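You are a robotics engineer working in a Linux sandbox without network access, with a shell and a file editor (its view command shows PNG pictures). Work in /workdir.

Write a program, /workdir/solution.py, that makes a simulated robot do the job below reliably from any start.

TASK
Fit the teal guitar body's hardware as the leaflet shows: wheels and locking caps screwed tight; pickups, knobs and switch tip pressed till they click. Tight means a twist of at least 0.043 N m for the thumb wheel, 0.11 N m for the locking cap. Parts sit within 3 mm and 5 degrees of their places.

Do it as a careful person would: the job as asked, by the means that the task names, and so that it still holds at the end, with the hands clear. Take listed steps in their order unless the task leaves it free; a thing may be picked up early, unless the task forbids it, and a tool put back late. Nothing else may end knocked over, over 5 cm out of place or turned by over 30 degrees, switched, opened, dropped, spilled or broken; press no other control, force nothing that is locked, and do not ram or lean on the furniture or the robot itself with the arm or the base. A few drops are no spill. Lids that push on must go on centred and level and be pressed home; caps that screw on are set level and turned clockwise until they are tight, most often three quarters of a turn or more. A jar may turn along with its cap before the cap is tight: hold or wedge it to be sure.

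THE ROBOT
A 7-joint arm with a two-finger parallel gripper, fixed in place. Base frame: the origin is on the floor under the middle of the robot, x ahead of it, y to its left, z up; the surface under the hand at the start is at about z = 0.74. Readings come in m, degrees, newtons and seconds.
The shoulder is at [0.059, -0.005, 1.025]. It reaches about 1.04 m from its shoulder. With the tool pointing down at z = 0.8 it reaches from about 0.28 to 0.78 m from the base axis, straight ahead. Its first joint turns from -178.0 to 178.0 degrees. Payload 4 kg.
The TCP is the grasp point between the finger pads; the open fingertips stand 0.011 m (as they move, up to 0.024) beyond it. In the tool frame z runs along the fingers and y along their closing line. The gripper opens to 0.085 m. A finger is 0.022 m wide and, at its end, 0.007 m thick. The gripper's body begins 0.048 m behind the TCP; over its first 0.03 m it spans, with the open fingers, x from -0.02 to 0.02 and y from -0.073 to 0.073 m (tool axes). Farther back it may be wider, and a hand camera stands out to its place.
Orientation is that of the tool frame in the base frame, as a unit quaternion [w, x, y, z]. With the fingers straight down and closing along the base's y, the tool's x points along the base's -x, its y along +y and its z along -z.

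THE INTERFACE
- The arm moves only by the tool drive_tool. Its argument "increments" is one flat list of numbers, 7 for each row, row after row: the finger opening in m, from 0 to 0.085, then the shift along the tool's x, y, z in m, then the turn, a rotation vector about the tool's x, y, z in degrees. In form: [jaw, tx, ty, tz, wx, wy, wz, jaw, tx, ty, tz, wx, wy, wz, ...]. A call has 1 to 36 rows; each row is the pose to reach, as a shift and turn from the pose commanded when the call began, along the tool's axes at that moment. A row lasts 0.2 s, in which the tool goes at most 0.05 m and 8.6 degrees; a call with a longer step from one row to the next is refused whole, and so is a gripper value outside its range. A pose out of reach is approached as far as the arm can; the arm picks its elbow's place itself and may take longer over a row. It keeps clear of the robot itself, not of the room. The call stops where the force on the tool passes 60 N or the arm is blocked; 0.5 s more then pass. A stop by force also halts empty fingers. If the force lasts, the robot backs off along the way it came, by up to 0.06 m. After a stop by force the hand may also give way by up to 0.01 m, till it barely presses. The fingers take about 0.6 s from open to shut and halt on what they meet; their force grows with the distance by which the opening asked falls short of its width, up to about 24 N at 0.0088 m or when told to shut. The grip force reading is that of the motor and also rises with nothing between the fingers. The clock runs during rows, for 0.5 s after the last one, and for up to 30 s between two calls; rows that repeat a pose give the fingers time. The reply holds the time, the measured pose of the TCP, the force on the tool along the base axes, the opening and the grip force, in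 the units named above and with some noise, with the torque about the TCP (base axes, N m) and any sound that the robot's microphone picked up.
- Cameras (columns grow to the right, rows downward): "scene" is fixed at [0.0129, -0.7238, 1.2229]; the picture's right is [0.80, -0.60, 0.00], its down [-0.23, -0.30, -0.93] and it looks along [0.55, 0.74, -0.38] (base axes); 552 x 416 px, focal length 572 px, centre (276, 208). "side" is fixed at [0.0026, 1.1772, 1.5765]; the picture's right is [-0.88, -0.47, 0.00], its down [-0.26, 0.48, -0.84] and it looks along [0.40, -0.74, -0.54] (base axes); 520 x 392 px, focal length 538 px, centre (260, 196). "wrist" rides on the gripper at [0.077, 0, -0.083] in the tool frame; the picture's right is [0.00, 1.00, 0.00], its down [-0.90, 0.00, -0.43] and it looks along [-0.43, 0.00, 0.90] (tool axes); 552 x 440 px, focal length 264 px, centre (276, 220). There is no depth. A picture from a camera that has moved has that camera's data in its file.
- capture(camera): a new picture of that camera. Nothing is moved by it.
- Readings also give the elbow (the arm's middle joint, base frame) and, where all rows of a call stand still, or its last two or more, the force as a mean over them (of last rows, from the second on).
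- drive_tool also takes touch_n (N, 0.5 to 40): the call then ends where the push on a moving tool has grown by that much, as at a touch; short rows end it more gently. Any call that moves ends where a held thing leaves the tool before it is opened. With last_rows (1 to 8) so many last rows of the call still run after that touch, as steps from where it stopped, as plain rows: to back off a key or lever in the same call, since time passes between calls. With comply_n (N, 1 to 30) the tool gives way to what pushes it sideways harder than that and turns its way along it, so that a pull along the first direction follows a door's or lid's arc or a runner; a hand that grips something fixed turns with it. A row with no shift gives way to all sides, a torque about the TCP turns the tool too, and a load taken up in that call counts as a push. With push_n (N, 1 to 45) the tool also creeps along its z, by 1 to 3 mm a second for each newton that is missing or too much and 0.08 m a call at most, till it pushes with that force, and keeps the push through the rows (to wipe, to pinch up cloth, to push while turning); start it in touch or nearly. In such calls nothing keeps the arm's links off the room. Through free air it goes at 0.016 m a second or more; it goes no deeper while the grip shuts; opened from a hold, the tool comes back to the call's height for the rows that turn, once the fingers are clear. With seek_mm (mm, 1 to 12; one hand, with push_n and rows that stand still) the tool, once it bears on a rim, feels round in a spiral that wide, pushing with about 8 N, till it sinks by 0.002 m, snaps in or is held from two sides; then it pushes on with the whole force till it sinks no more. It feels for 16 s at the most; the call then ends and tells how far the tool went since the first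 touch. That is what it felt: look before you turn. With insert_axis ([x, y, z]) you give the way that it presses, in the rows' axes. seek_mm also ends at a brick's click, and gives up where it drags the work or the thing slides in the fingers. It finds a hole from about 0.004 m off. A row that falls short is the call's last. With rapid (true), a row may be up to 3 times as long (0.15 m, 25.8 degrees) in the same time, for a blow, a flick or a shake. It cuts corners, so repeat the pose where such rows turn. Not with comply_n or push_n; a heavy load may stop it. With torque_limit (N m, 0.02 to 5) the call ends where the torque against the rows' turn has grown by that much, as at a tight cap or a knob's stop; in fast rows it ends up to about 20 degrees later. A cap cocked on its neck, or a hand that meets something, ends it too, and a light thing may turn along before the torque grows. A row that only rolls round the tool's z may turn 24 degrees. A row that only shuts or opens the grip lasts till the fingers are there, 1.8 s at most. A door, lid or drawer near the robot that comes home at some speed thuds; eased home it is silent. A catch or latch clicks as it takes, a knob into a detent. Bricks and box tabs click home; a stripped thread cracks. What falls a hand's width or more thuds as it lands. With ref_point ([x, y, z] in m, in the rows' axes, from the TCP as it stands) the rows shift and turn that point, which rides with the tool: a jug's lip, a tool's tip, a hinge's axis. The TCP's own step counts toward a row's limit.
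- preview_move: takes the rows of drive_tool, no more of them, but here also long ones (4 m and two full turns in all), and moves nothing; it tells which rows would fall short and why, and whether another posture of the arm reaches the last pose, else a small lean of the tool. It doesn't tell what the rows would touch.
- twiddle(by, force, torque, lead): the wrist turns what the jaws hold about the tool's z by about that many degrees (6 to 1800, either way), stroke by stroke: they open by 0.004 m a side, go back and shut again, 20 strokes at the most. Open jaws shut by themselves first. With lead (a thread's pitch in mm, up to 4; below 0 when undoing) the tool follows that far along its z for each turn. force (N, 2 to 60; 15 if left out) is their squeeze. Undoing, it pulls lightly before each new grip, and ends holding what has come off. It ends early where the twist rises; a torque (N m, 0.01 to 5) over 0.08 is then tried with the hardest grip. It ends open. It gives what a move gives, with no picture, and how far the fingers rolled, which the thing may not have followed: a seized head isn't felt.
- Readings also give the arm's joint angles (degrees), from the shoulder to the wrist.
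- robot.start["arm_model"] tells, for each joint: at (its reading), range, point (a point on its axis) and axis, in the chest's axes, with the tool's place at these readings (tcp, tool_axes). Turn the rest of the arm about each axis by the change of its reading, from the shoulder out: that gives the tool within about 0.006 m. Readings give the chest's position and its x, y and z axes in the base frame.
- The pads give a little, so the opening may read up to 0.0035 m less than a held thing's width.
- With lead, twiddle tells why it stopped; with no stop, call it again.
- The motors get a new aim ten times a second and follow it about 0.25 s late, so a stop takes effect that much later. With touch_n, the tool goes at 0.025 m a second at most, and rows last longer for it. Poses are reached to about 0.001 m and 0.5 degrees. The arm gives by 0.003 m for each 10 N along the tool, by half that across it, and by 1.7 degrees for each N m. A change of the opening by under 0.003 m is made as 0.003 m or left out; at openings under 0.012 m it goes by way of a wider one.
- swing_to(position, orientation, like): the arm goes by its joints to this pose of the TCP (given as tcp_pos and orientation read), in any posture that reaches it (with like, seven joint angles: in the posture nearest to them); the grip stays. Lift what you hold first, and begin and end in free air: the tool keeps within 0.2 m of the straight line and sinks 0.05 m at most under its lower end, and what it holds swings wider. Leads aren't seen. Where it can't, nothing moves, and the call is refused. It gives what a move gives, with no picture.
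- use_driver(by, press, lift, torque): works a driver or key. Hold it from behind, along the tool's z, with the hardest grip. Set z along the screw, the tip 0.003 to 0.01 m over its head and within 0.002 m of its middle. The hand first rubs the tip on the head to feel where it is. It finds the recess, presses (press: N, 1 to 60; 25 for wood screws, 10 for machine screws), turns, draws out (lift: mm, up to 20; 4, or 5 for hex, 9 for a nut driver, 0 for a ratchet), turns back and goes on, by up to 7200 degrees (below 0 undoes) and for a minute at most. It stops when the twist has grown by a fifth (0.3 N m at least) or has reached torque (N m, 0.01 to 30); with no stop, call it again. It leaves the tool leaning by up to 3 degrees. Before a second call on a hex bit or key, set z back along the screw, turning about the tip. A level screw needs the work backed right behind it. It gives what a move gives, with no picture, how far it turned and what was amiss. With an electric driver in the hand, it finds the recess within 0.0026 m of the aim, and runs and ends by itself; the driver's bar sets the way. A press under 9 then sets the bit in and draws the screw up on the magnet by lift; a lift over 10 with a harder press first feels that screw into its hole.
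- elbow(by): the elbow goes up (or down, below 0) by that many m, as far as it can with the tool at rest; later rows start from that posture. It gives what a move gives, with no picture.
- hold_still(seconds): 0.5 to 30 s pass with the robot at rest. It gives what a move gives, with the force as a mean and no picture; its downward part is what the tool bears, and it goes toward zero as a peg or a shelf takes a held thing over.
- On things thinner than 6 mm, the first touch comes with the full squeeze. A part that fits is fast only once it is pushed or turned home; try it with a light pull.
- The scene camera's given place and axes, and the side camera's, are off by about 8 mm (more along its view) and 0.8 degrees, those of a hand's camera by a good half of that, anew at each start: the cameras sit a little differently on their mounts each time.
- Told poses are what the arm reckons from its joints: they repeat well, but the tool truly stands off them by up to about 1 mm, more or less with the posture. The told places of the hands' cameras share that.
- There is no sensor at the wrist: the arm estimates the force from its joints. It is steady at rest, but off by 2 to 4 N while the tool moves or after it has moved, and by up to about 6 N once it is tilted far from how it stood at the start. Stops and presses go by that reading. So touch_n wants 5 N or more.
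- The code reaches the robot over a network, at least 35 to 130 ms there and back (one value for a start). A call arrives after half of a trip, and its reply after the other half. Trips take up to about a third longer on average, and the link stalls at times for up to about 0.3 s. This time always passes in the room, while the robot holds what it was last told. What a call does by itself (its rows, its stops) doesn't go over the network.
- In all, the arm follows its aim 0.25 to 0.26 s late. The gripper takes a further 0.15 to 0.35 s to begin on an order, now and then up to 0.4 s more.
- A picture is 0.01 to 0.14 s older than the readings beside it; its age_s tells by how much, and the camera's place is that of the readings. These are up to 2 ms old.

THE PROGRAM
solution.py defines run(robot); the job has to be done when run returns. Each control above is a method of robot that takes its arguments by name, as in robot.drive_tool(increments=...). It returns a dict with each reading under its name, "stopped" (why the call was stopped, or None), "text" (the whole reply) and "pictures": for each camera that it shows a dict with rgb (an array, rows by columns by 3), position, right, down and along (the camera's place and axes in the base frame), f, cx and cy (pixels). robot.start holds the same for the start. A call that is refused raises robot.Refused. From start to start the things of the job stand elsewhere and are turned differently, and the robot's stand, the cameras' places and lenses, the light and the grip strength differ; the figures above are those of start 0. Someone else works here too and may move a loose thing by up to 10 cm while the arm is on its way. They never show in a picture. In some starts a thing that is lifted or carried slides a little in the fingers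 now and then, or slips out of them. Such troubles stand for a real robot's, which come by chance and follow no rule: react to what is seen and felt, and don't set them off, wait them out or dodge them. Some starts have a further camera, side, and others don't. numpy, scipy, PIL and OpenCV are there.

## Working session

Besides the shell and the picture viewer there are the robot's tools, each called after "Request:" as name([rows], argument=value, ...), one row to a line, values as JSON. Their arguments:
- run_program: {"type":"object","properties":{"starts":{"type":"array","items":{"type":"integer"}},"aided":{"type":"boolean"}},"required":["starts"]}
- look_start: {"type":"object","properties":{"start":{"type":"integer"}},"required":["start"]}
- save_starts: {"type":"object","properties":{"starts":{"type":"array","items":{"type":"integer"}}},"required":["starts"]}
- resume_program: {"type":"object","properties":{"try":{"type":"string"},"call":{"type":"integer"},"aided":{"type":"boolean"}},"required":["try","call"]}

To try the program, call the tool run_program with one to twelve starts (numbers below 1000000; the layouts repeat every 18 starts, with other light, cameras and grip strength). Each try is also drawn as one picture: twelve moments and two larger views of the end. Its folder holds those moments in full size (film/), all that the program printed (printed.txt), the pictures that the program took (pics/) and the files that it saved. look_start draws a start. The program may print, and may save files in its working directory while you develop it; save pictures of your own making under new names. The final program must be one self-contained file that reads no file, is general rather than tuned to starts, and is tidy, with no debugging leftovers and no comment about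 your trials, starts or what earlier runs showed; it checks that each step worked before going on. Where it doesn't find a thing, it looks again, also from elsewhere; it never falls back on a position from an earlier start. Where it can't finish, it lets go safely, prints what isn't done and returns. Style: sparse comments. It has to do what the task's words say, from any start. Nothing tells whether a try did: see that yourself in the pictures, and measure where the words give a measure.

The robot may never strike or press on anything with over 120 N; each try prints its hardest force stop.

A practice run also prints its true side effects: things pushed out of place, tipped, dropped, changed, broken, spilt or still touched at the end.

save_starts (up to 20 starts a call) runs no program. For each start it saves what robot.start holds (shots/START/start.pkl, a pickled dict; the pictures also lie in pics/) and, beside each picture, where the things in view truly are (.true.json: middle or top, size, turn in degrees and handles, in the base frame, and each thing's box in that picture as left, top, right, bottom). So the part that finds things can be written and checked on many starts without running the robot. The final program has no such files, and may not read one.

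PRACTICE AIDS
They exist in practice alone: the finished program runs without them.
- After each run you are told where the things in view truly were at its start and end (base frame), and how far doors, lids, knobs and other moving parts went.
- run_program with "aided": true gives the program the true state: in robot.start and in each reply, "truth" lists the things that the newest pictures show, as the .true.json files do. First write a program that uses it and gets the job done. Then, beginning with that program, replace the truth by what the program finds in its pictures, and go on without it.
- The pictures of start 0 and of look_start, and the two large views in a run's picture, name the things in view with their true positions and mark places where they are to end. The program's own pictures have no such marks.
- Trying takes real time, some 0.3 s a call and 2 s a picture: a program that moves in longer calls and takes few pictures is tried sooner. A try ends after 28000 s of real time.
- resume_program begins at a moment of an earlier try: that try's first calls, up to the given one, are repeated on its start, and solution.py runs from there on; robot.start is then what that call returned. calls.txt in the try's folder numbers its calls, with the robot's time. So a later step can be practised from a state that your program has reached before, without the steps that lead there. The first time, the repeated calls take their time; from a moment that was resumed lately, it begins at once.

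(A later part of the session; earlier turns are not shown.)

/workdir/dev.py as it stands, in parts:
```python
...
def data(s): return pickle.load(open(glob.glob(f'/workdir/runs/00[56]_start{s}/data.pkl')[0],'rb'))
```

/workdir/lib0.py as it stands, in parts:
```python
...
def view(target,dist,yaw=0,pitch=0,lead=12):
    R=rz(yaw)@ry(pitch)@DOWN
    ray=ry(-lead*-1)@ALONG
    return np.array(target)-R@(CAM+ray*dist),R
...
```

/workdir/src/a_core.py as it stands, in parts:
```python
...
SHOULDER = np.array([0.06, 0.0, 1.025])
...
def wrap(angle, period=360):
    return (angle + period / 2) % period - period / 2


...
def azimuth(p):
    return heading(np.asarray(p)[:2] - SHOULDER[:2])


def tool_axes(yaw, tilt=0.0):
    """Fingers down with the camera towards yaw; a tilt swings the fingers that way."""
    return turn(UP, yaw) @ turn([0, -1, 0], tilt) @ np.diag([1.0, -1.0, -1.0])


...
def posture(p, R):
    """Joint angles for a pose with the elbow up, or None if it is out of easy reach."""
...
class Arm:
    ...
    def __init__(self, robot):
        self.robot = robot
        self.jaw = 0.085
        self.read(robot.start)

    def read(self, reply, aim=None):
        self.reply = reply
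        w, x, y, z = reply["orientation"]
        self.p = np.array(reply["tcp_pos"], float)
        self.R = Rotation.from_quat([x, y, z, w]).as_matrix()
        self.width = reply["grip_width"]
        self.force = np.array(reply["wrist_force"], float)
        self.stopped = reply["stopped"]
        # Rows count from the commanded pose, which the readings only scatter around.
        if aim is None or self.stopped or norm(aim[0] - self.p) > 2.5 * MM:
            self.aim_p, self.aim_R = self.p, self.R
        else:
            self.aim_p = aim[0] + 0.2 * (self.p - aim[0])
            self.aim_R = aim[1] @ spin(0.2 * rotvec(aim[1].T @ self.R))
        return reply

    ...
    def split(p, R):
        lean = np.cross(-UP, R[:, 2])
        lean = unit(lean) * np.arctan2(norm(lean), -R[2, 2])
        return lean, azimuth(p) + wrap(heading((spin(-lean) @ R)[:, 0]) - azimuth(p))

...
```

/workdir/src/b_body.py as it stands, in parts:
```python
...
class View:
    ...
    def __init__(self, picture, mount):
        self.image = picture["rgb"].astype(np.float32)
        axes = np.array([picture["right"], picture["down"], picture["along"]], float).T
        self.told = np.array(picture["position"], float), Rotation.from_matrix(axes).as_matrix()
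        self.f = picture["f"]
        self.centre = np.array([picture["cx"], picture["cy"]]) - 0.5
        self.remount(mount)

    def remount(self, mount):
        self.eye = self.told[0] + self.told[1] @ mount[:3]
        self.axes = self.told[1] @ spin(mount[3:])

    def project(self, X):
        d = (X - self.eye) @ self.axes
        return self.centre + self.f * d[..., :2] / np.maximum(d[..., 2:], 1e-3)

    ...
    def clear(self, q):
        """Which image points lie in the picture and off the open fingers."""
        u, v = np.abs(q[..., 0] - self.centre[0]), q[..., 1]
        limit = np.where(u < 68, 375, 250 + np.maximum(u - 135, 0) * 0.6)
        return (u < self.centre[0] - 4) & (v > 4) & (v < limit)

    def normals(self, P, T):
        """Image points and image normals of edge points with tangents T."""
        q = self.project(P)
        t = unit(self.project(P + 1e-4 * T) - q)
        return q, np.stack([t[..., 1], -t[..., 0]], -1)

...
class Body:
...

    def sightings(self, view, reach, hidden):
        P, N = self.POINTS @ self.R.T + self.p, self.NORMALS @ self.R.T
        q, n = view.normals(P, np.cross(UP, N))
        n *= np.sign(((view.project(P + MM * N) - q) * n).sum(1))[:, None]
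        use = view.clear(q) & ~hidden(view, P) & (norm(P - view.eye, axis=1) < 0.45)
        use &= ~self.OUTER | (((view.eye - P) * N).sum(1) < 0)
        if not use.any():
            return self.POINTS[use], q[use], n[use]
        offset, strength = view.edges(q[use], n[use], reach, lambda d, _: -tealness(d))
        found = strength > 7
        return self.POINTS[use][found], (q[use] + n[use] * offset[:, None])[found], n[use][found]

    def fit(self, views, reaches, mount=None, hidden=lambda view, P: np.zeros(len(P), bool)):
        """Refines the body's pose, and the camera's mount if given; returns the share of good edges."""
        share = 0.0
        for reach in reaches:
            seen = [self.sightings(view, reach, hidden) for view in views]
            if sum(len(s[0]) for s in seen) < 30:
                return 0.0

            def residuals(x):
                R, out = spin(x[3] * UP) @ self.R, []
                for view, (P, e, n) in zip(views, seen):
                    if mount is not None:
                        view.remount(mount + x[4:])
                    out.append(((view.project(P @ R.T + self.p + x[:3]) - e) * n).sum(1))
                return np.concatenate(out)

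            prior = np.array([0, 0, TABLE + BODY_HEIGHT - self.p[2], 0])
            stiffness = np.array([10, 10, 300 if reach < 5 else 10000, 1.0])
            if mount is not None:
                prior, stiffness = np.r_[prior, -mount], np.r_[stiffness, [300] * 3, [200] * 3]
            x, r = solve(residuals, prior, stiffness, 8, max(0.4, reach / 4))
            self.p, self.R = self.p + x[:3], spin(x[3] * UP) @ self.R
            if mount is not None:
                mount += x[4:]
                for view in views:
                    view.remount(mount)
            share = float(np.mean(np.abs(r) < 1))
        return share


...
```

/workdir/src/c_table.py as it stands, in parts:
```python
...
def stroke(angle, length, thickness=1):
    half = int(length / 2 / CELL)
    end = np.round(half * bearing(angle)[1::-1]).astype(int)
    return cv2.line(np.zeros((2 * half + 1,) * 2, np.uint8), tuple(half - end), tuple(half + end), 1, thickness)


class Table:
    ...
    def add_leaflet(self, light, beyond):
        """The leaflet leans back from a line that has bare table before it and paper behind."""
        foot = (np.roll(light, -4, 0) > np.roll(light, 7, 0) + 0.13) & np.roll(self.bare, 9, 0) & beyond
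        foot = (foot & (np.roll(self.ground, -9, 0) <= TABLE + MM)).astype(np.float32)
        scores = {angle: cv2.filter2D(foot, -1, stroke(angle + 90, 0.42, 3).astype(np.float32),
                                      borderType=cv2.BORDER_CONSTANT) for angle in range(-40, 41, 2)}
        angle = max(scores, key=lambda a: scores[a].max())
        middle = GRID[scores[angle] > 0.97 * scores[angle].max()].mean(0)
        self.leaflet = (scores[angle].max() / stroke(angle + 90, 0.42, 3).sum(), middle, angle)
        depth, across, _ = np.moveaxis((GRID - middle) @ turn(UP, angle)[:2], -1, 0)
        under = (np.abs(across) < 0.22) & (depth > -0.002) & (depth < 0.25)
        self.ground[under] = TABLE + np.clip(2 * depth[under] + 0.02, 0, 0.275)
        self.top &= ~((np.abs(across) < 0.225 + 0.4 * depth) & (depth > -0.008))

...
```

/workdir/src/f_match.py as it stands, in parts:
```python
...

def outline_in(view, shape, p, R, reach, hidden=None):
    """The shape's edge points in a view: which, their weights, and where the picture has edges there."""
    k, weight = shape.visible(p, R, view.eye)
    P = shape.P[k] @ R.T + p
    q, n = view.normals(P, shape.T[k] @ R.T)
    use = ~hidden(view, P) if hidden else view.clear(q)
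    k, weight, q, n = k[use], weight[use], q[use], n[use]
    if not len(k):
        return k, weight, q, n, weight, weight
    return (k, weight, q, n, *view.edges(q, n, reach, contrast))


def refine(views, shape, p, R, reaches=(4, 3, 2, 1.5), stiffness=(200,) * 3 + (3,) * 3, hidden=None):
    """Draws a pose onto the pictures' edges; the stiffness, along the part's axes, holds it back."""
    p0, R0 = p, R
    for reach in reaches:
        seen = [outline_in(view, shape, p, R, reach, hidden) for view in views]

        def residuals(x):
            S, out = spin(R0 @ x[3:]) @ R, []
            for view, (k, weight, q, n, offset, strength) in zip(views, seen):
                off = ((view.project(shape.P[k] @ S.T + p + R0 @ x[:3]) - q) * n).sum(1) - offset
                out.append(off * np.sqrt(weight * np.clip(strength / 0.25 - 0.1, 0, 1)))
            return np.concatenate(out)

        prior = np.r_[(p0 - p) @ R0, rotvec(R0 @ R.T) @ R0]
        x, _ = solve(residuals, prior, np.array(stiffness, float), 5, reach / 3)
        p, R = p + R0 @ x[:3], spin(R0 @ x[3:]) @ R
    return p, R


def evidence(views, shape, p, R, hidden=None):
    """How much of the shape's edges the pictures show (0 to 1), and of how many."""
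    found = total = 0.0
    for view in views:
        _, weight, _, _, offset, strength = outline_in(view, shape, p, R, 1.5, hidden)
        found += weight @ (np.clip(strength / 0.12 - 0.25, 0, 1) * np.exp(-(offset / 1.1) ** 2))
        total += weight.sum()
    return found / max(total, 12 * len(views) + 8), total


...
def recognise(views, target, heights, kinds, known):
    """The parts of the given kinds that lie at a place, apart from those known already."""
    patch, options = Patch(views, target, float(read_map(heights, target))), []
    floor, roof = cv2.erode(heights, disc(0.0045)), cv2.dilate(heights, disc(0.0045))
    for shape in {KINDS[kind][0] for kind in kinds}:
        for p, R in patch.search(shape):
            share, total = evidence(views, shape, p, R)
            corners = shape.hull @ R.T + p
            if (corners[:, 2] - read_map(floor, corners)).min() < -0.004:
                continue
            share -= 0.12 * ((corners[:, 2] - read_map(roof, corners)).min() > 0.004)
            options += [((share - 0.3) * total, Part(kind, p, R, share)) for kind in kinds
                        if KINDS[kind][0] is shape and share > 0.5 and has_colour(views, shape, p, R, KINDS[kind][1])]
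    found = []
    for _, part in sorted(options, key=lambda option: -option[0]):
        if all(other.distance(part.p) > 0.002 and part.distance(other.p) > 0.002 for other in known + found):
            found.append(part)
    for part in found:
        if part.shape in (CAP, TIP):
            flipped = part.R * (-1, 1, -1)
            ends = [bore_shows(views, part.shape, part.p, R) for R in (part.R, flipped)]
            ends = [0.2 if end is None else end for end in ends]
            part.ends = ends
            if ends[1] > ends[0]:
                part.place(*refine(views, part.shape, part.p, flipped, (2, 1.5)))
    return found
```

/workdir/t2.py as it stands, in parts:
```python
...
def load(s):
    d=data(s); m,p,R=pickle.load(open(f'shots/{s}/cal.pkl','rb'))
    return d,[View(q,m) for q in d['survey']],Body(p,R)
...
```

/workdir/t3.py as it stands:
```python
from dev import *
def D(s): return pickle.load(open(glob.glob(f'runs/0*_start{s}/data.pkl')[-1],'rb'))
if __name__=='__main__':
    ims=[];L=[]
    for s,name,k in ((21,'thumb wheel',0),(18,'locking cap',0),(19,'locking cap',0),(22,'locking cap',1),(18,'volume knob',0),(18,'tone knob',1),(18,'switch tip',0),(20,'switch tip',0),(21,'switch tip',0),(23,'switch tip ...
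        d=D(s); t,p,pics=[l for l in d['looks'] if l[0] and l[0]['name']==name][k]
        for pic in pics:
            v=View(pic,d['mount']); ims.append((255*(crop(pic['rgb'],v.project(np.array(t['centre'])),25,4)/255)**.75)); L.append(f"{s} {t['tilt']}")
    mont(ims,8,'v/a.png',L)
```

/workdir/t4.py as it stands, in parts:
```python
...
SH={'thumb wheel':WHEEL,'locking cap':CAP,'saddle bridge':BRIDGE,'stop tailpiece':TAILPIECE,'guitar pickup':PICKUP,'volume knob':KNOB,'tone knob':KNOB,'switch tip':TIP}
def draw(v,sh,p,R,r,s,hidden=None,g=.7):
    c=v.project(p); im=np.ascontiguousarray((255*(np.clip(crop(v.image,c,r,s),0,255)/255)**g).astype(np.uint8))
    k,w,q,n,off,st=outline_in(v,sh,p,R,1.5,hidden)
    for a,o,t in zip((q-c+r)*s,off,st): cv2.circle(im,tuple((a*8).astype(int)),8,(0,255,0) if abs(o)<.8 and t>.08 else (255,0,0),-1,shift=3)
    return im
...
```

View /workdir/start0/pics/000_scene.png

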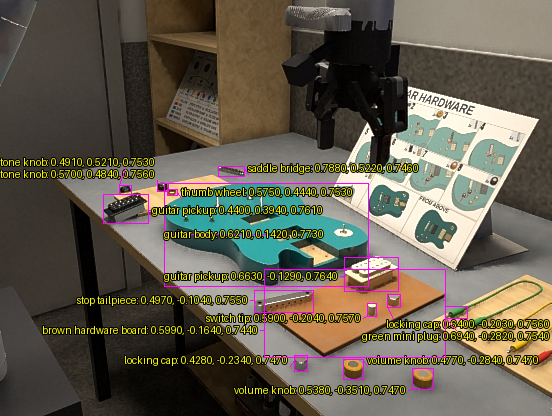

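```bash
cd /workdir && cut -c1-210 runs/008_start11/log.txt | head -120
```

```text
0.9663814180929096 [-0.00565355 -0.00038498  0.00234836 -0.00731628 -0.00380086 -0.00427582] [ 0.51750634 -0.00744462  0.78152502]
--- thumb wheel
centre 45.7 [ 0.   0.2 -0.3] -69 [0.6, 1.5, 1.8] 0.18 0.0209 16.7 ['mean force: [0.56, 1.43, 1.87]']
grip 53.7 [-0.2  0.6  0. ] 21 [1.5, 0.2, 1.1] 0.03 0.0201 44.6 ['mean force: [1.57, 0.33, 1.07]']
lift 54.7 [ 0.  -0.6 50.6] 21 [-0.4, 2.6, 1.1] -0.11 0.0201 45.0 []
local 0.95 [ 0.3  -0.05  0.06]
touch 0 0 62.4 [ 0.1 -0.2 19.6] 0 [-0.9, 1.7, 1.4] 0.09 0.0201 44.5 ["stopped in row 5: the force on the tool changed by as much as was asked; the commanded pose now lies on the row's line, as far along as the 
touch 1 0 65.5 [ 1.   0.3 20.2] 0 [-1.6, 2.0, 3.2] 0.08 0.0201 45.2 ["stopped in row 4: the force on the tool changed by as much as was asked; the commanded pose now lies on the row's line, as far along as the 
touch -1 0 69.8 [-0.3  0.2  5.1] 0 [0.0, 2.5, 2.0] 0.18 0.0201 44.4 ["stopped in row 11: the force on the tool changed by as much as was asked; the commanded pose now lies on the row's line, as far along as the
twiddle 131.4 [-0.3  0.6  4. ] 160 [-0.1, 1.3, 1.6] 0.13 0.0308 0.1 ['mean force: [-0.03, 1.27, 1.55]', 'fingers rolled: 920.0', 'strokes: 6']
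twiddle 157.0 [-0.4  0.2  4.2] -113 [1.2, 1.2, 1.2] -0.06 0.0304 0.1 ['mean force: [1.17, 1.27, 1.24]', 'fingers rolled: 144.0', 'strokes: 3', 'stopped: the twist at the wrist rose to the torque asked for']
--- thumb wheel
centre 165.4 [-0.7  0.   0.2] -60 [0.4, 1.2, 3.1] 0.05 0.0209 17.2 ['mean force: [0.39, 1.18, 3.07]']
grip 173.4 [ 0.   0.2 -0.4] 30 [-0.2, 1.5, 2.6] 0.13 0.0205 44.8 ['mean force: [-0.2, 1.49, 2.6]']
lift 174.4 [-0.2  0.1 49.4] 30 [-0.2, 2.3, 1.2] 0.02 0.0205 44.2 []
local 1.0 [-0.78 -0.57  0.1 ]
touch 0 0 182.1 [ 0.8  0.3 10.1] 0 [3.3, 2.0, 0.0] 0.13 0.0205 44.7 ["stopped in row 9: the force on the tool changed by as much as was asked; the commanded pose now lies on the row's line, as far along as the 
twiddle 227.3 [ 1.2  0.5 13.3] -102 [2.3, 1.1, 0.1] 0.09 0.0046 42.6 ['mean force: [0.57, 0.44, 2.7]', 'fingers rolled: 506.0', 'strokes: 4', 'stopped: the grip shut on nothing']
twiddle 254.1 [ 1.2  0.6 13.3] -105 [1.8, 2.2, 1.1] 0.12 0.0129 0.0 ['mean force: [1.83, 2.17, 1.07]', 'fingers rolled: 115.0', 'strokes: 4', 'stopped: the twist at the wrist rose to the torque asked for']
--- saddle bridge
grip 263.4 [-0.4  0.1  0.1] -4 [0.8, -0.1, 1.6] 0.02 0.0141 44.8 ['mean force: [1.06, -0.07, 1.53]']
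lift 264.4 [-0.3  0.1 49.8] -4 [-1.0, 1.0, 0.6] 0.07 0.0141 44.2 []
local 0.95 [ 1.2   0.29 -0.09]
touch 0 0 272.6 [ 0.2  0.3 12.6] 5 [-0.1, 1.1, 1.5] 0.14 0.0141 45.0 ["stopped in row 8: the force on the tool changed by as much as was asked; the commanded pose now lies on the row's line, as far along as the
--- stop tailpiece
grip 281.9 [ 0.7 -0.2 -0.3] 0 [0.7, 0.2, 0.5] 0.09 0.0179 44.9 ['mean force: [0.65, 0.31, 0.54]']
lift 282.9 [ 0.2  0.1 49.8] 0 [0.1, 1.1, 0.2] 0.19 0.0179 45.1 []
local 0.95 [-0.31  0.07  0.27]
touch 0 0 292.7 [0.7 0.2 4.2] 5 [0.8, 1.1, 0.5] 0.1 0.0179 44.7 ["stopped in row 13: the force on the tool changed by as much as was asked; the commanded pose now lies on the row's line, as far along as the too
--- locking cap
centre 304.1 [0.3 0.4 0.2] -127 [0.0, 1.5, 0.6] 0.14 0.0179 16.4 ['mean force: [-0.01, 1.53, 0.55]']
grip 312.3 [-0.1  0.  -0.5] -38 [-0.5, 0.9, 1.5] 0.07 0.0175 44.3 ['mean force: [-0.45, 0.94, 1.49]']
lift 313.3 [ 0.1  0.  49.3] -38 [1.4, 2.6, 0.5] -0.03 0.0175 44.9 []
local 0.96 [ 0.52 -0.26 -0.27]
touch 0 0 321.6 [-0.3  0.6 19.6] 0 [-0.9, 0.9, 2.1] 0.22 0.0175 45.2 ["stopped in row 5: the force on the tool changed by as much as was asked; the commanded pose now lies on the row's line, as far along as the
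twiddle 383.2 [-0.2  0.6 17.4] 170 [0.0, 0.9, 1.8] 0.06 0.0262 0.1 ['mean force: [-0.04, 0.84, 1.81]', 'fingers rolled: 910.0', 'strokes: 6']
twiddle 409.0 [ 0.1  0.5 16.6] -136 [0.8, 2.0, 3.0] 0.15 0.027 0.1 ['mean force: [0.81, 2.04, 2.91]', 'fingers rolled: 143.0', 'strokes: 3', 'stopped: the twist at the wrist rose to the torque asked for']
--- locking cap
centre 418.2 [ 0.9  0.3 -0.2] -125 [-0.6, 1.8, 1.1] 0.16 0.0175 17.5 ['mean force: [-0.55, 1.85, 1.03]']
grip 426.5 [ 0.  -0.1  0.3] -35 [0.6, 2.1, 1.8] 0.11 0.0179 45.0 ['mean force: [0.51, 2.09, 1.78]']
lift 427.6 [ 0.4  0.2 50.4] -35 [-0.4, 0.1, 1.6] 0.09 0.0179 45.1 []
local 0.85 [-0.66 -0.03  0.15]
touch 0 0 436.0 [ 0.1  0.4 19.1] 0 [1.6, 0.3, 0.0] 0.12 0.0179 45.0 ["stopped in row 6: the force on the tool changed by as much as was asked; the commanded pose now lies on the row's line, as far along as the 
twiddle 498.2 [ 0.6  0.2 16.6] 160 [0.3, 1.7, 2.3] 0.09 0.0277 0.1 ['mean force: [0.2, 1.63, 2.25]', 'fingers rolled: 920.0', 'strokes: 6']
twiddle 524.2 [ 0.7  0.4 15.9] -143 [-0.9, 1.7, 1.1] 0.14 0.0277 0.0 ['mean force: [-0.95, 1.64, 1.04]', 'fingers rolled: 144.0', 'strokes: 3', 'stopped: the twist at the wrist rose to the torque asked for']
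--- guitar pickup
grip 536.8 [0.2 0.1 0.3] 80 [0.7, 1.3, 1.3] 0.25 0.0357 44.4 ['mean force: [0.64, 1.31, 1.42]']
lift 537.9 [-0.5  0.4 50. ] 80 [0.6, 1.3, 1.6] 0.19 0.0357 44.3 []
local 0.99 [0.49 0.09 0.14]
touch 0 0 547.9 [  0.2   0.2 -16.5] 5 [1.7, 1.6, 1.3] 0.12 0.0357 44.6 ["stopped in row 13: the force on the tool changed by as much as was asked; the commanded pose now lies on the row's line, as far along as 
push 10 549.6 [  0.2   0.2 -16.7] 5 [-0.3, 1.5, 9.0] 0.11 0.0357 44.0 ['mean force: [-0.33, 1.59, 7.87]']
push 18 551.2 [  0.3   0.2 -16.8] 5 [-4.0, 1.9, 17.4] 0.08 0.0357 44.4 ['mean force: [-3.46, 1.91, 15.99]']
push 26 552.8 [ -0.1   0.1 -17.6] 5 [-7.6, 2.1, 25.5] 0.01 0.0357 44.9 ['mean force: [-6.36, 1.95, 23.14]', 'heard: snap']
push 34 554.4 [ -0.1   0.1 -17.6] 5 [-9.4, 2.0, 33.3] 0.03 0.0357 44.7 ['mean force: [-9.16, 2.07, 31.99]']
open 556.9 [ -0.2   0.1 -17.6] 5 [2.0, 1.5, 1.2] 0.14 0.0456 0.0 ['mean force: [1.78, 1.59, 1.2]']
--- guitar pickup
grip 567.1 [0.  0.  1.5] -40 [0.4, 1.0, 1.2] 0.22 0.0357 44.8 ['mean force: [0.33, 1.17, 1.14]']
lift 568.9 [-0.1 -0.9 50.2] -40 [1.4, 0.7, 0.5] 0.2 0.0357 44.4 []
local 0.89 [ 0.21 -0.29 -0.87]
touch 0 0 576.4 [ 0.3 -0.1 -0.7] 4 [-0.4, 0.5, 0.7] 0.19 0.0357 44.6 ["stopped in row 4: the force on the tool changed by as much as was asked; the commanded pose now lies on the row's line, as far along as the
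touch 1 0 581.0 [  0.7   0.4 -15.6] 4 [-1.0, 0.7, 2.9] 0.23 0.0357 44.6 ["stopped in row 12: the force on the tool changed by as much as was asked; the commanded pose now lies on the row's line, as far along as
push 10 582.7 [  0.8   0.4 -15.7] 4 [-2.4, 1.1, 8.4] 0.21 0.0357 44.7 ['mean force: [-2.19, 1.0, 7.53]']
push 18 584.3 [  0.9   0.3 -15.9] 5 [-4.3, 2.4, 16.3] 0.19 0.0357 44.5 ['mean force: [-4.32, 2.08, 15.83]']
push 26 585.9 [  0.3   0.5 -16.9] 4 [-8.9, 3.4, 23.9] 0.18 0.0357 44.9 ['mean force: [-8.09, 2.74, 22.8]', 'heard: snap']
push 34 587.5 [  0.3   0.5 -16.9] 5 [-11.6, 3.7, 33.5] 0.18 0.0357 44.6 ['mean force: [-11.3, 3.72, 32.19]']
open 589.8 [  0.3   0.5 -16.9] 5 [-0.7, -0.1, 2.2] 0.1 0.0456 0.1 ['mean force: [-1.02, -0.01, 2.3]']
--- volume knob
centre 599.9 [-0.3 -0.3 -0.9] -117 [0.6, 0.2, 1.0] 0.13 0.0247 17.0 ['mean force: [0.55, 0.16, 1.03]']
grip 608.1 [ 0.  -0.2  0. ] -27 [-0.4, 1.6, 0.6] 0.13 0.0243 45.1 ['mean force: [-0.45, 1.54, 0.58]']
lift 609.3 [ 0.  -0.2 50.5] -27 [1.2, 2.0, 2.0] 0.06 0.0243 44.8 []
local 0.95 [-0.96  0.23 -0.03]
touch 0 0 618.1 [0.6 0.1 4.6] 0 [2.5, 1.4, 0.6] 0.07 0.0243 44.6 ["stopped in row 7: the force on the tool changed by as much as was asked; the commanded pose now lies on the row's line, as far along as the too
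push 10 619.9 [0.6 0.2 4.3] 0 [1.1, 0.8, 9.7] 0.11 0.0243 44.5 ['mean force: [1.17, 0.77, 9.01]']
push 18 621.5 [ 0.9 -0.   3.2] 0 [-0.4, 0.4, 16.7] 0.19 0.0243 45.4 ['mean force: [-0.21, 0.43, 16.09]', 'heard: snap']
push 26 623.1 [ 0.9 -0.   3.2] 0 [-2.3, 0.4, 24.1] 0.22 0.0243 45.0 ['mean force: [-2.52, 0.32, 24.87]']
push 34 624.7 [1.  0.1 1.2] 0 [-4.7, -0.1, 31.5] 0.21 0.0243 44.3 ['mean force: [-4.55, 0.14, 31.13]']
open 626.8 [ 1.  -0.   1.1] 0 [1.0, 0.8, 0.7] 0.09 0.0357 0.0 ['mean force: [1.0, 0.83, 0.92]']
--- tone knob
centre 635.2 [ 0.5 -0.4 -1.1] -39 [-0.1, 0.6, 1.3] 0.09 0.0247 16.4 ['mean force: [-0.08, 0.69, 1.38]']
grip 643.0 [ 0.  -0.3  0. ] 51 [1.6, 2.5, 3.1] 0.14 0.0247 44.4 ['mean force: [1.47, 2.43, 2.87]']
lift 644.0 [ 0.7 -0.5 50.3] 51 [-0.1, 1.9, 0.4] -0.09 0.0247 45.6 []
local 0.84 [-0.2  -0.26 -0.09]
touch 0 0 653.4 [0.7 0.6 4.5] 0 [2.2, 0.6, 2.3] 0.13 0.0247 44.7 ["stopped in row 7: the force on the tool changed by as much as was asked; the commanded pose now lies on the row's line, as far along as the too
push 10 655.1 [0.8 0.6 4.2] 0 [2.5, 1.4, 8.2] 0.15 0.0247 44.3 ['mean force: [1.56, 0.73, 8.41]']
push 18 656.7 [1.2 0.4 3.1] 0 [0.5, 0.3, 17.3] 0.1 0.0247 45.0 ['mean force: [-0.11, 0.03, 16.31]', 'heard: snap']
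push 26 658.3 [1.3 0.4 3. ] 0 [-2.2, -1.8, 27.4] 0.16 0.0247 44.7 ['mean force: [-1.61, -1.1, 25.05]']
push 34 659.9 [1.3 0.4 1.7] 0 [-3.2, -0.4, 32.8] 0.23 0.0247 44.7 ['mean force: [-3.2, -1.21, 32.0]']
open 662.0 [1.3 0.4 1.7] 0 [1.6, 0.8, 1.5] 0.22 0.0353 0.0 ['mean force: [1.7, 0.76, 1.72]']
--- tone knob
centre 670.7 [-0.6 -0.2  0.1] -44 [0.9, 0.9, -0.4] 0.31 0.0247 17.0 ['mean force: [0.91, 0.91, -0.4]']
grip 679.0 [ 0.  -0.5  0.1] 45 [0.4, 1.1, 1.8] 0.21 0.0247 44.3 ['mean force: [0.36, 1.17, 1.8]']
lift 680.0 [ 0.   0.1 49.8] 45 [0.8, 1.0, 2.8] 0.09 0.0247 44.5 []
local 0.97 [ 1.32 -0.23  0.66]
touch 0 0 687.3 [0.2 0.3 9.4] 0 [1.0, 0.2, 1.3] 0.12 0.0247 44.9 ["stopped in row 4: the force on the tool changed by as much as was asked; the commanded pose now lies on the row's line, as far along as the too
touch 1 0 690.4 [ 0.8  0.1 10. ] 0 [1.7, -1.0, 2.5] 0.04 0.0247 44.6 ["stopped in row 4: the force on the tool changed by as much as was asked; the commanded pose now lies on the row's line, as far along as the
touch -1 0 694.2 [0.1 0.3 4.1] 0 [1.7, 0.0, 3.6] 0.09 0.0247 44.9 ["stopped in row 7: the force on the tool changed by as much as was asked; the commanded pose now lies on the row's line, as far along as the to
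push 10 695.9 [-0.   0.3  4. ] 0 [1.9, 0.3, 9.4] 0.08 0.0247 45.3 ['mean force: [1.99, 0.25, 8.59]']
push 18 697.5 [0.1 0.6 3.1] 0 [0.7, 0.0, 16.4] 0.1 0.0247 45.1 ['mean force: [0.88, -0.03, 15.85]', 'heard: snap']
push 26 699.1 [0.1 0.6 3.1] 0 [-1.1, -0.7, 26.1] -0.01 0.0247 44.9 ['mean force: [-0.95, -0.61, 25.05]']
push 34 700.7 [0.5 0.5 1.8] 0 [-2.7, -1.2, 31.8] 0.09 0.0247 44.8 ['mean force: [-2.55, -1.24, 32.02]']
open 702.6 [0.5 0.5 1.8] 0 [0.7, -0.3, 2.0] 0.08 0.0353 0.1 ['mean force: [0.7, -0.25, 2.15]']
--- switch tip
centre 713.0 [ 0.  -0.3 -1.4] -131 [0.4, 1.5, 0.8] 0.08 0.0122 18.8 ['mean force: [0.34, 1.5, 0.82]']
grip 722.6 [-0.3  0.7  0.5] -41 [1.1, 1.6, 1.1] -0.01 0.0118 45.8 ['mean force: [1.11, 1.6, 1.15]']
lift 723.6 [-0.2 -0.2 50.1] -41 [1.3, -0.4, 0.8] -0.1 0.0118 44.6 []
local 0.95 [-0.97 -0.5   0.17]
touch 0 0 730.9 [-0.3  0.3 17.9] 0 [0.7, 0.4, 1.4] 0.34 0.0118 45.0 ["stopped in row 5: the force on the tool changed by as much as was asked; the commanded pose now lies on the row's line, as far along as the 
touch 1 0 734.1 [ 1.6 -0.8 18.2] 0 [0.0, 1.2, 1.2] 0.04 0.0118 44.7 ["stopped in row 5: the force on the tool changed by as much as was asked; the commanded pose now lies on the row's line, as far along as the 
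touch -1 0 737.8 [-0.4  0.3 14.7] 0 [2.6, 1.3, -0.2] 0.3 0.0118 45.1 ["stopped in row 7: the force on the tool changed by as much as was asked; the commanded pose now lies on the row's line, as far along as the
push 10 739.5 [-0.5  0.2 13.3] 0 [-0.6, 1.5, 10.0] 0.36 0.0118 44.5 ['mean force: [-0.09, 1.47, 8.23]']
push 18 741.1 [-0.4  0.3  7.8] 0 [-3.1, 2.1, 16.9] 0.16 0.0118 44.9 ['mean force: [-2.15, 1.84, 13.83]', 'heard: snap']
push 26 742.7 [-0.4  0.3  7.7] 0 [-6.7, 3.0, 26.6] 0.15 0.0118 44.6 ['mean force: [-6.14, 2.86, 24.79]']
push 34 744.3 [0.1 0.2 6.5] 0 [-8.6, 3.4, 32.9] 0.1 0.0118 45.3 ['mean force: [-8.55, 3.43, 31.76]']
open 746.8 [0.  0.2 6.9] 0 [0.9, 0.8, 1.7] 0.12 0.0217 0.1 ['mean force: [0.94, 0.69, 1.8]']
```

```bash
cd /workdir && export OMP_NUM_THREADS=1 OPENBLAS_NUM_THREADS=1 && python3 - <<'E'
from t4 import *
d=data(0); print(type(d), list(d.keys()) if isinstance(d,dict) else len(d))
d=D(19); print(d['truth'][0]); print([t['name'] for t in d['truth']])
E
```

```text
<class 'dict'> ['survey', 'cal', 'truth', 'start']
{'name': 'guitar body', 'centre': [0.523, -0.02, 0.773], 'size': [0.412, 0.308, 0.066], 'yaw': -90.0, 'tilt': 0, 'foot_top_z': [0.74, 0.806]}
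['guitar body', 'saddle bridge', 'stop tailpiece', 'thumb wheel', 'locking cap', 'thumb wheel', 'locking cap', 'guitar pickup', 'guitar pickup', 'volume knob', 'volume knob', 'tone knob', 'tone knob', 'switch tip', 'beige hardware board', 'brown hardware board', 'green mini plug', 'guitar leaflet', 'green mini plug', 'yellow mini plug', 'yellow mini plug']
```

```bash
cd /workdir && export OMP_NUM_THREADS=1 OPENBLAS_NUM_THREADS=1 && python3 - <<'E'
from t4 import *
for s in range(18):
    T=data(s)['truth']
    T=list(T.values()) if isinstance(T,dict) else T
    b=[t for t in T if t['name']=='guitar body'][0]
    o=[]
    seen=set()
    for t in T:
        if t['name'] in SH:
            c=np.array(t['centre']); r=norm(c[:2]-SHOULDER[:2])
            if t['tilt']>1 or r>.70 or r<.33: o.append(f"{t['name'].split()[-1][:4]}({c[0]:.2f},{c[1]:.2f},{(c[2]-.74)*1e3:.0f}) r{r:.2f} T{t['tilt']}")
    print(s,b['centre'][:2],b['yaw'],sum(t['name'] in SH for t in T),'; '.join(o))
E
```

```text
0 [0.621, 0.142] -89.0 13 brid(0.79,0.52,6) r0.90 T0; pick(0.44,0.39,21) r0.55 T11; knob(0.57,0.48,16) r0.70 T0; knob(0.49,0.52,13) r0.68 T37
1 [0.523, -0.02] -90.0 13 cap(0.40,-0.41,9) r0.54 T88; pick(0.66,0.25,20) r0.65 T8
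2 [0.643, 0.13] -90.0 13 whee(0.64,0.48,13) r0.76 T0; pick(0.85,0.41,15) r0.89 T0; knob(0.56,0.53,12) r0.72 T26; tip(0.65,-0.23,15) r0.63 T88
3 [0.512, 0.083] -93.0 13 whee(0.68,0.37,4) r0.72 T0; pick(0.55,0.53,15) r0.72 T0; knob(0.31,-0.14,7) r0.29 T0; tip(0.52,-0.19,15) r0.49 T88
4 [0.543, -0.02] -90.0 13 whee(0.71,0.26,4) r0.70 T0; cap(0.73,-0.28,7) r0.73 T0; pick(0.38,0.26,20) r0.41 T15
5 [0.462, 0.032] -93.0 13 knob(0.33,0.41,12) r0.49 T26; tip(0.49,-0.29,15) r0.52 T88
6 [0.472, -0.019] -93.0 13 knob(0.36,0.37,13) r0.48 T37; tip(0.45,-0.28,15) r0.48 T88
7 [0.511, 0.051] -90.0 13 brid(0.69,0.34,6) r0.71 T0; knob(0.32,0.06,7) r0.27 T0; tip(0.48,-0.28,15) r0.51 T88
8 [0.551, 0.029] -92.0 13 pick(0.75,-0.25,15) r0.73 T0; pick(0.73,0.46,15) r0.81 T0; tip(0.52,-0.30,15) r0.55 T88
9 [0.585, -0.175] -87.0 13 cap(0.59,-0.49,16) r0.73 T0; pick(0.51,-0.60,15) r0.75 T0; knob(0.67,-0.53,16) r0.80 T0; tip(0.55,-0.49,15) r0.69 T88
10 [0.593, -0.07] -90.0 13 whee(0.78,0.07,4) r0.72 T0; cap(0.73,-0.38,16) r0.77 T0; knob(0.58,-0.46,12) r0.70 T86; tip(0.59,-0.38,15) r0.65 T88
11 [0.516, -0.009] -85.0 13 knob(0.69,-0.33,7) r0.71 T0; knob(0.64,-0.38,13) r0.69 T33
12 [0.643, 0.03] -90.0 13 brid(0.57,0.27,14) r0.58 T24; cap(0.65,-0.40,7) r0.71 T0; pick(0.72,-0.24,24) r0.70 T0; pick(0.72,0.50,15) r0.83 T0; knob(0.62,0.42,12) r0.70 T30; tip(0.65,-0.23,15) r0.63 T88
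13 [0.593, 0.03] -90.0 13 brid(0.45,0.43,7) r0.58 T90; tail(0.52,-0.19,9) r0.50 T90; whee(0.60,0.50,4) r0.73 T0; pick(0.80,-0.24,15) r0.77 T0; tip(0.62,-0.25,15) r0.62 T88
14 [0.563, -0.016] -93.0 13 brid(0.75,0.27,6) r0.74 T0; whee(0.71,0.41,4) r0.77 T0; pick(0.52,-0.41,22) r0.62 T10; knob(0.51,0.38,13) r0.59 T35; tip(0.54,-0.32,15) r0.58 T88
15 [0.475, -0.029] -89.0 13 knob(0.31,-0.40,12) r0.47 T29; tip(0.40,-0.37,15) r0.51 T88
16 [0.601, 0.12] -90.0 13 pick(0.60,0.60,15) r0.81 T0; knob(0.80,-0.13,7) r0.75 T0; knob(0.48,0.52,12) r0.67 T29; tip(0.56,-0.20,15) r0.54 T88
17 [0.551, -0.069] -88.0 13 cap(0.56,-0.50,7) r0.71 T0; knob(0.72,-0.43,7) r0.79 T0
```

```bash
cd /workdir && df -h . | tail -1; du -sh runs; ls runs/010_start28/pics | head -5; grep -h -A1 EVENT runs/009_start19/log.txt runs/009_start22/log.txt | cut -c1-420; export OMP_NUM_THREADS=1; python3 - <<'E'
from t4 import *
for s in range(18):
    T=data(s)['truth']; T=list(T.values()) if isinstance(T,dict) else T
    for t in T:
        c=np.array(t['centre']); r=norm(c[:2]-SHOULDER[:2])
        if t['name'] in SH and not SH[t['name']].round and r>.72: print(s,t['name'],round(r,2),'long axis vs radial',round(wrap(t['yaw']+90-azimuth(c),180)))
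print(posture(np.array([.5,0,.8]),tool_axes(30)))
d=pickle.load(open('shots/0/start.pkl','rb')); print([(j['range']) for j in d['arm_model']['joints']] if 'joints' in d['arm_model'] else d['arm_model']); print(d.keys())
E
```

```text
/dev/vda        252G  3.3G   78G   4% /
1.8G	runs
000_scene.json
000_scene.png
000_side.json
000_side.png
000_wrist.json
  EVENT drive_tool 333.2 [0.429, -0.3565, 0.7748] stopped in row 6: the force on the tool changed by as much as was asked; the commanded pose now lies on the row's line, as far along as the tool got []
volume knob [('grip', 0.0249, [0.0, 0.0, 19.0], 0), ('lift', 0.0249, [-0.0, -0.0, 19.0], 0), ('over', 0.0249, [-0.0, 1.0, 18.0], 0), ('back', 0.0249, [0.0, 1.0, 19.0], 0)]
--
  EVENT drive_tool 377.8 [0.4232, -0.2909, 0.7771] stopped in row 6: the force on the tool changed by as much as was asked; the commanded pose now lies on the row's line, as far along as the tool got []
stop tailpiece [('grip', 0.0181, [-0.0, 0.0, 20.0], 0), ('lift', 0.0181, [-1.0, -0.0, 20.0], 0), ('over', 0.0181, [0.0, 1.0, 20.0], 0), ('back', 0.0181, [0.0, -0.0, 22.0], 0)]
--
  EVENT drive_tool 490.5 [0.4952, 0.4316, 0.7811] stopped in row 3: the held thing left the tool; the commanded pose is now the measured one []
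  EVENT drive_tool 492.0 [0.4951, 0.4314, 0.7766] stopped in row 5: the force on the tool changed by as much as was asked; the commanded pose now lies on the row's line, as far along as the tool got []
saddle bridge [('grip', 0.0141, [-0.0, 0.0, 19.0], 0), ('lift', 0.0141, [0.0, -0.0, 19.0], 0), ('over', 0.0141, [-0.0, -0.0, 19.0], 0), ('back', 0.0141, [-0.0, 0.0, 19.0], 0)]
--
  EVENT drive_tool 383.3 [0.4519, -0.4484, 0.7659] stopped in row 6: the force on the tool changed by as much as was asked; the commanded pose now lies on the row's line, as far along as the tool got []
volume knob [('grip', 0.0248, [0.0, 1.0, 19.0], 0), ('lift', 0.0248, [0.0, 0.0, 19.0], 0), ('over', 0.0248, [0.0, -0.0, 19.0], 0), ('back', 0.0248, [1.0, -0.0, 19.0], 1)]
--
  EVENT drive_tool 398.8 [0.473, -0.2909, 0.87] stopped in row 3: the held thing left the tool; the commanded pose is now the measured one []
stop tailpiece [('grip', 0.018, [1.0, -0.0, 20.0], 0), ('lift', 0.0, [0.0, -1.0, 115.0], 0)]
--
  EVENT drive_tool 448.0 [0.4587, 0.2525, 0.7753] stopped in row 6: the force on the tool changed by as much as was asked; the commanded pose now lies on the row's line, as far along as the tool got []
saddle bridge [('grip', 0.0139, [-0.0, 0.0, 19.0], 0), ('lift', 0.0139, [-0.0, 0.0, 20.0], 0), ('over', 0.0139, [0.0, 1.0, 20.0], 0), ('back', 0.0139, [-0.0, 1.0, 20.0], 0)]
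0 saddle bridge 0.9 long axis vs radial 74
2 guitar pickup 0.89 long axis vs radial -58
3 guitar pickup 0.72 long axis vs radial 66
8 guitar pickup 0.73 long axis vs radial 16
8 guitar pickup 0.81 long axis vs radial 19
9 guitar pickup 0.75 long axis vs radial 37
12 guitar pickup 0.83 long axis vs radial 4
13 guitar pickup 0.77 long axis vs radial 32
14 saddle bridge 0.74 long axis vs radial -30
16 guitar pickup 0.81 long axis vs radial -55
[0.0, np.float64(36.8594687080055), 0.0, np.float64(106.49787536770114), -0.0, np.float64(36.64265592429335), 29.999999999999993]
{'at': [-8.28, 27.6, 36.56, 75.52, -16.12, 82.02, -136.2], 'range': [[-175.0, 175.0], [-126.0, 126.0], [-175.0, 175.0], [2.0, 145.0], [-175.0, 175.0], [-117.0, 117.0], [-175.0, 175.0]], 'point': [[0.06, 0.0, -0.1284], [0.0592, -0.0053, 0.0], [0.1547, -0.0257, 0.1864], [0.2553, -0.0351, 0.3711], [0.4081, -0.1737, 0.3405], [0.4838, -0.2463, 0.3258], [0.4838, -0.2463, 0.1583]], 'axis': [[0.0, 0.0, 1.0], [0.144, 0.9896, 0.0], [-0.4584, 0.0667, -0.8862], [0.6381, 0.7188, -0.2759], [-0.7136, 0.6867, 0.1386], [0.6933, 0.7207, -0.0009], [0.0005, 0.0009, 1.0]], 'slides': [False, False, False, False, False, False, False], 'tcp': [0.4838, -0.2464, 0.0163], 'tool_axes': [[-1.0, 0.0015, 0.0005], [0.0015, 1.0, -0.0009], [-0.0005, -0.0009, -1.0]]}
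dict_keys(['stopped', 'text', 'time', 'tcp_pos', 'orientation', 'wrist_force', 'moment', 'grip_width', 'grip_force', 'joint angles', 'elbow', 'chest position', 'chest axes', 'pictures', 'arm_model'])
```

```bash
cd /workdir && python3 - <<'E'
import re
def sub(f,a,b,n=1):
    s=open(f).read(); assert s.count(a)>=1,(f,a); open(f,'w').write(s.replace(a,b) if n==0 else s.replace(a,b,n))
# core
sub('src/a_core.py','''        self.jaw = 0.085
        self.read(robot.start)''','''        self.jaw, self.clicked = 0.085, False
        self.read(robot.start)''')
sub('src/a_core.py','''        self.force = np.array(reply["wrist_force"], float)
        self.stopped = reply["stopped"]
''','''        self.joints = reply["joint angles"] if "joint angles" in reply else None
        self.stopped = reply["stopped"]
        self.clicked |= any(line.startswith("heard") and ("snap" in line or "click" in line)
                            for line in reply["text"].splitlines())
''')
# body
sub('src/b_body.py','''        use = view.clear(q) & ~hidden(view, P) & (norm(P - view.eye, axis=1) < 0.45)''','''        use = view.shows(P) & (norm(P - view.eye, axis=1) < 0.45)''')
sub('src/b_body.py','def sightings(self, view, reach, hidden):','def sightings(self, view, reach):')
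sub('src/b_body.py','def fit(self, views, reaches, mount=None, hidden=lambda view, P: np.zeros(len(P), bool)):','def fit(self, views, reaches, mount=None):')
sub('src/b_body.py','self.sightings(view, reach, hidden)','self.sightings(view, reach)')
sub('src/b_body.py','''        self.remount(mount)

''','''        self.screens = []
        self.remount(mount)

''')
sub('src/b_body.py','''    def normals(self, P, T):''','''    def shows(self, P):
        """Which points lie in the picture with nothing known in front of them."""
        q = self.project(P)
        shown = (np.abs(q - self.centre) < self.centre - 4).all(1) if self.gripping else self.clear(q)
        for screen in self.screens:
            shown &= ~screen(self, P)
        return shown

    def normals(self, P, T):''')
sub('src/b_body.py','self.screens = []','self.gripping, self.screens = False, []')
# match
sub('src/f_match.py','def outline_in(view, shape, p, R, reach, hidden=None):','def outline_in(view, shape, p, R, reach):')
sub('src/f_match.py','use = ~hidden(view, P) if hidden else view.clear(q)','use = view.shows(P)')
sub('src/f_match.py',', hidden=None):','):',0)
sub('src/f_match.py',', reach, hidden)',', reach)')
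sub('src/f_match.py',', 1.5, hidden)',', 1.5)')
sub('src/f_match.py','            part.ends = ends\n','')
sub('src/c_table.py','        self.leaflet = (scores[angle].max() / stroke(angle + 90, 0.42, 3).sum(), middle, angle)\n','')
sub('t4.py','1.5,hidden)','1.5)')
E
python3 - <<'E'
import pickle
d=pickle.load(open('/workdir/shots/0/start.pkl','rb')); print(d['joint angles'], d['text'])
d=pickle.load(open('/workdir/runs/008_start11/p00_held.pkl','rb')); print(d.keys(), d['text'][:600])
E
```

```text
[-8.3, 27.6, 36.6, 75.5, -16.1, 82.0, -136.2] time: 0.0
tcp_pos: [0.4837, -0.2467, 1.041]
orientation: [0.0, 0.001, 1.0, 0.0]
wrist_force: [0.0, 0.0, 0.0]
moment: [0.0, 0.0, 0.0]
grip_width: 0.0851
grip_force: 0.1
joint angles: [-8.3, 27.6, 36.6, 75.5, -16.1, 82.0, -136.2]
elbow: [0.2549, -0.0351, 1.396]
chest position: [-0.0001, -0.0001, 1.0248]
chest axes: [[1.0, -0.0004, 0.0], [0.0004, 1.0, 0.0], [0.0, 0.0, 1.0]]
dict_keys(['stopped', 'text', 'taken', 'truth', 'pictures', 'pose', 'mount', 'body']) taken
```

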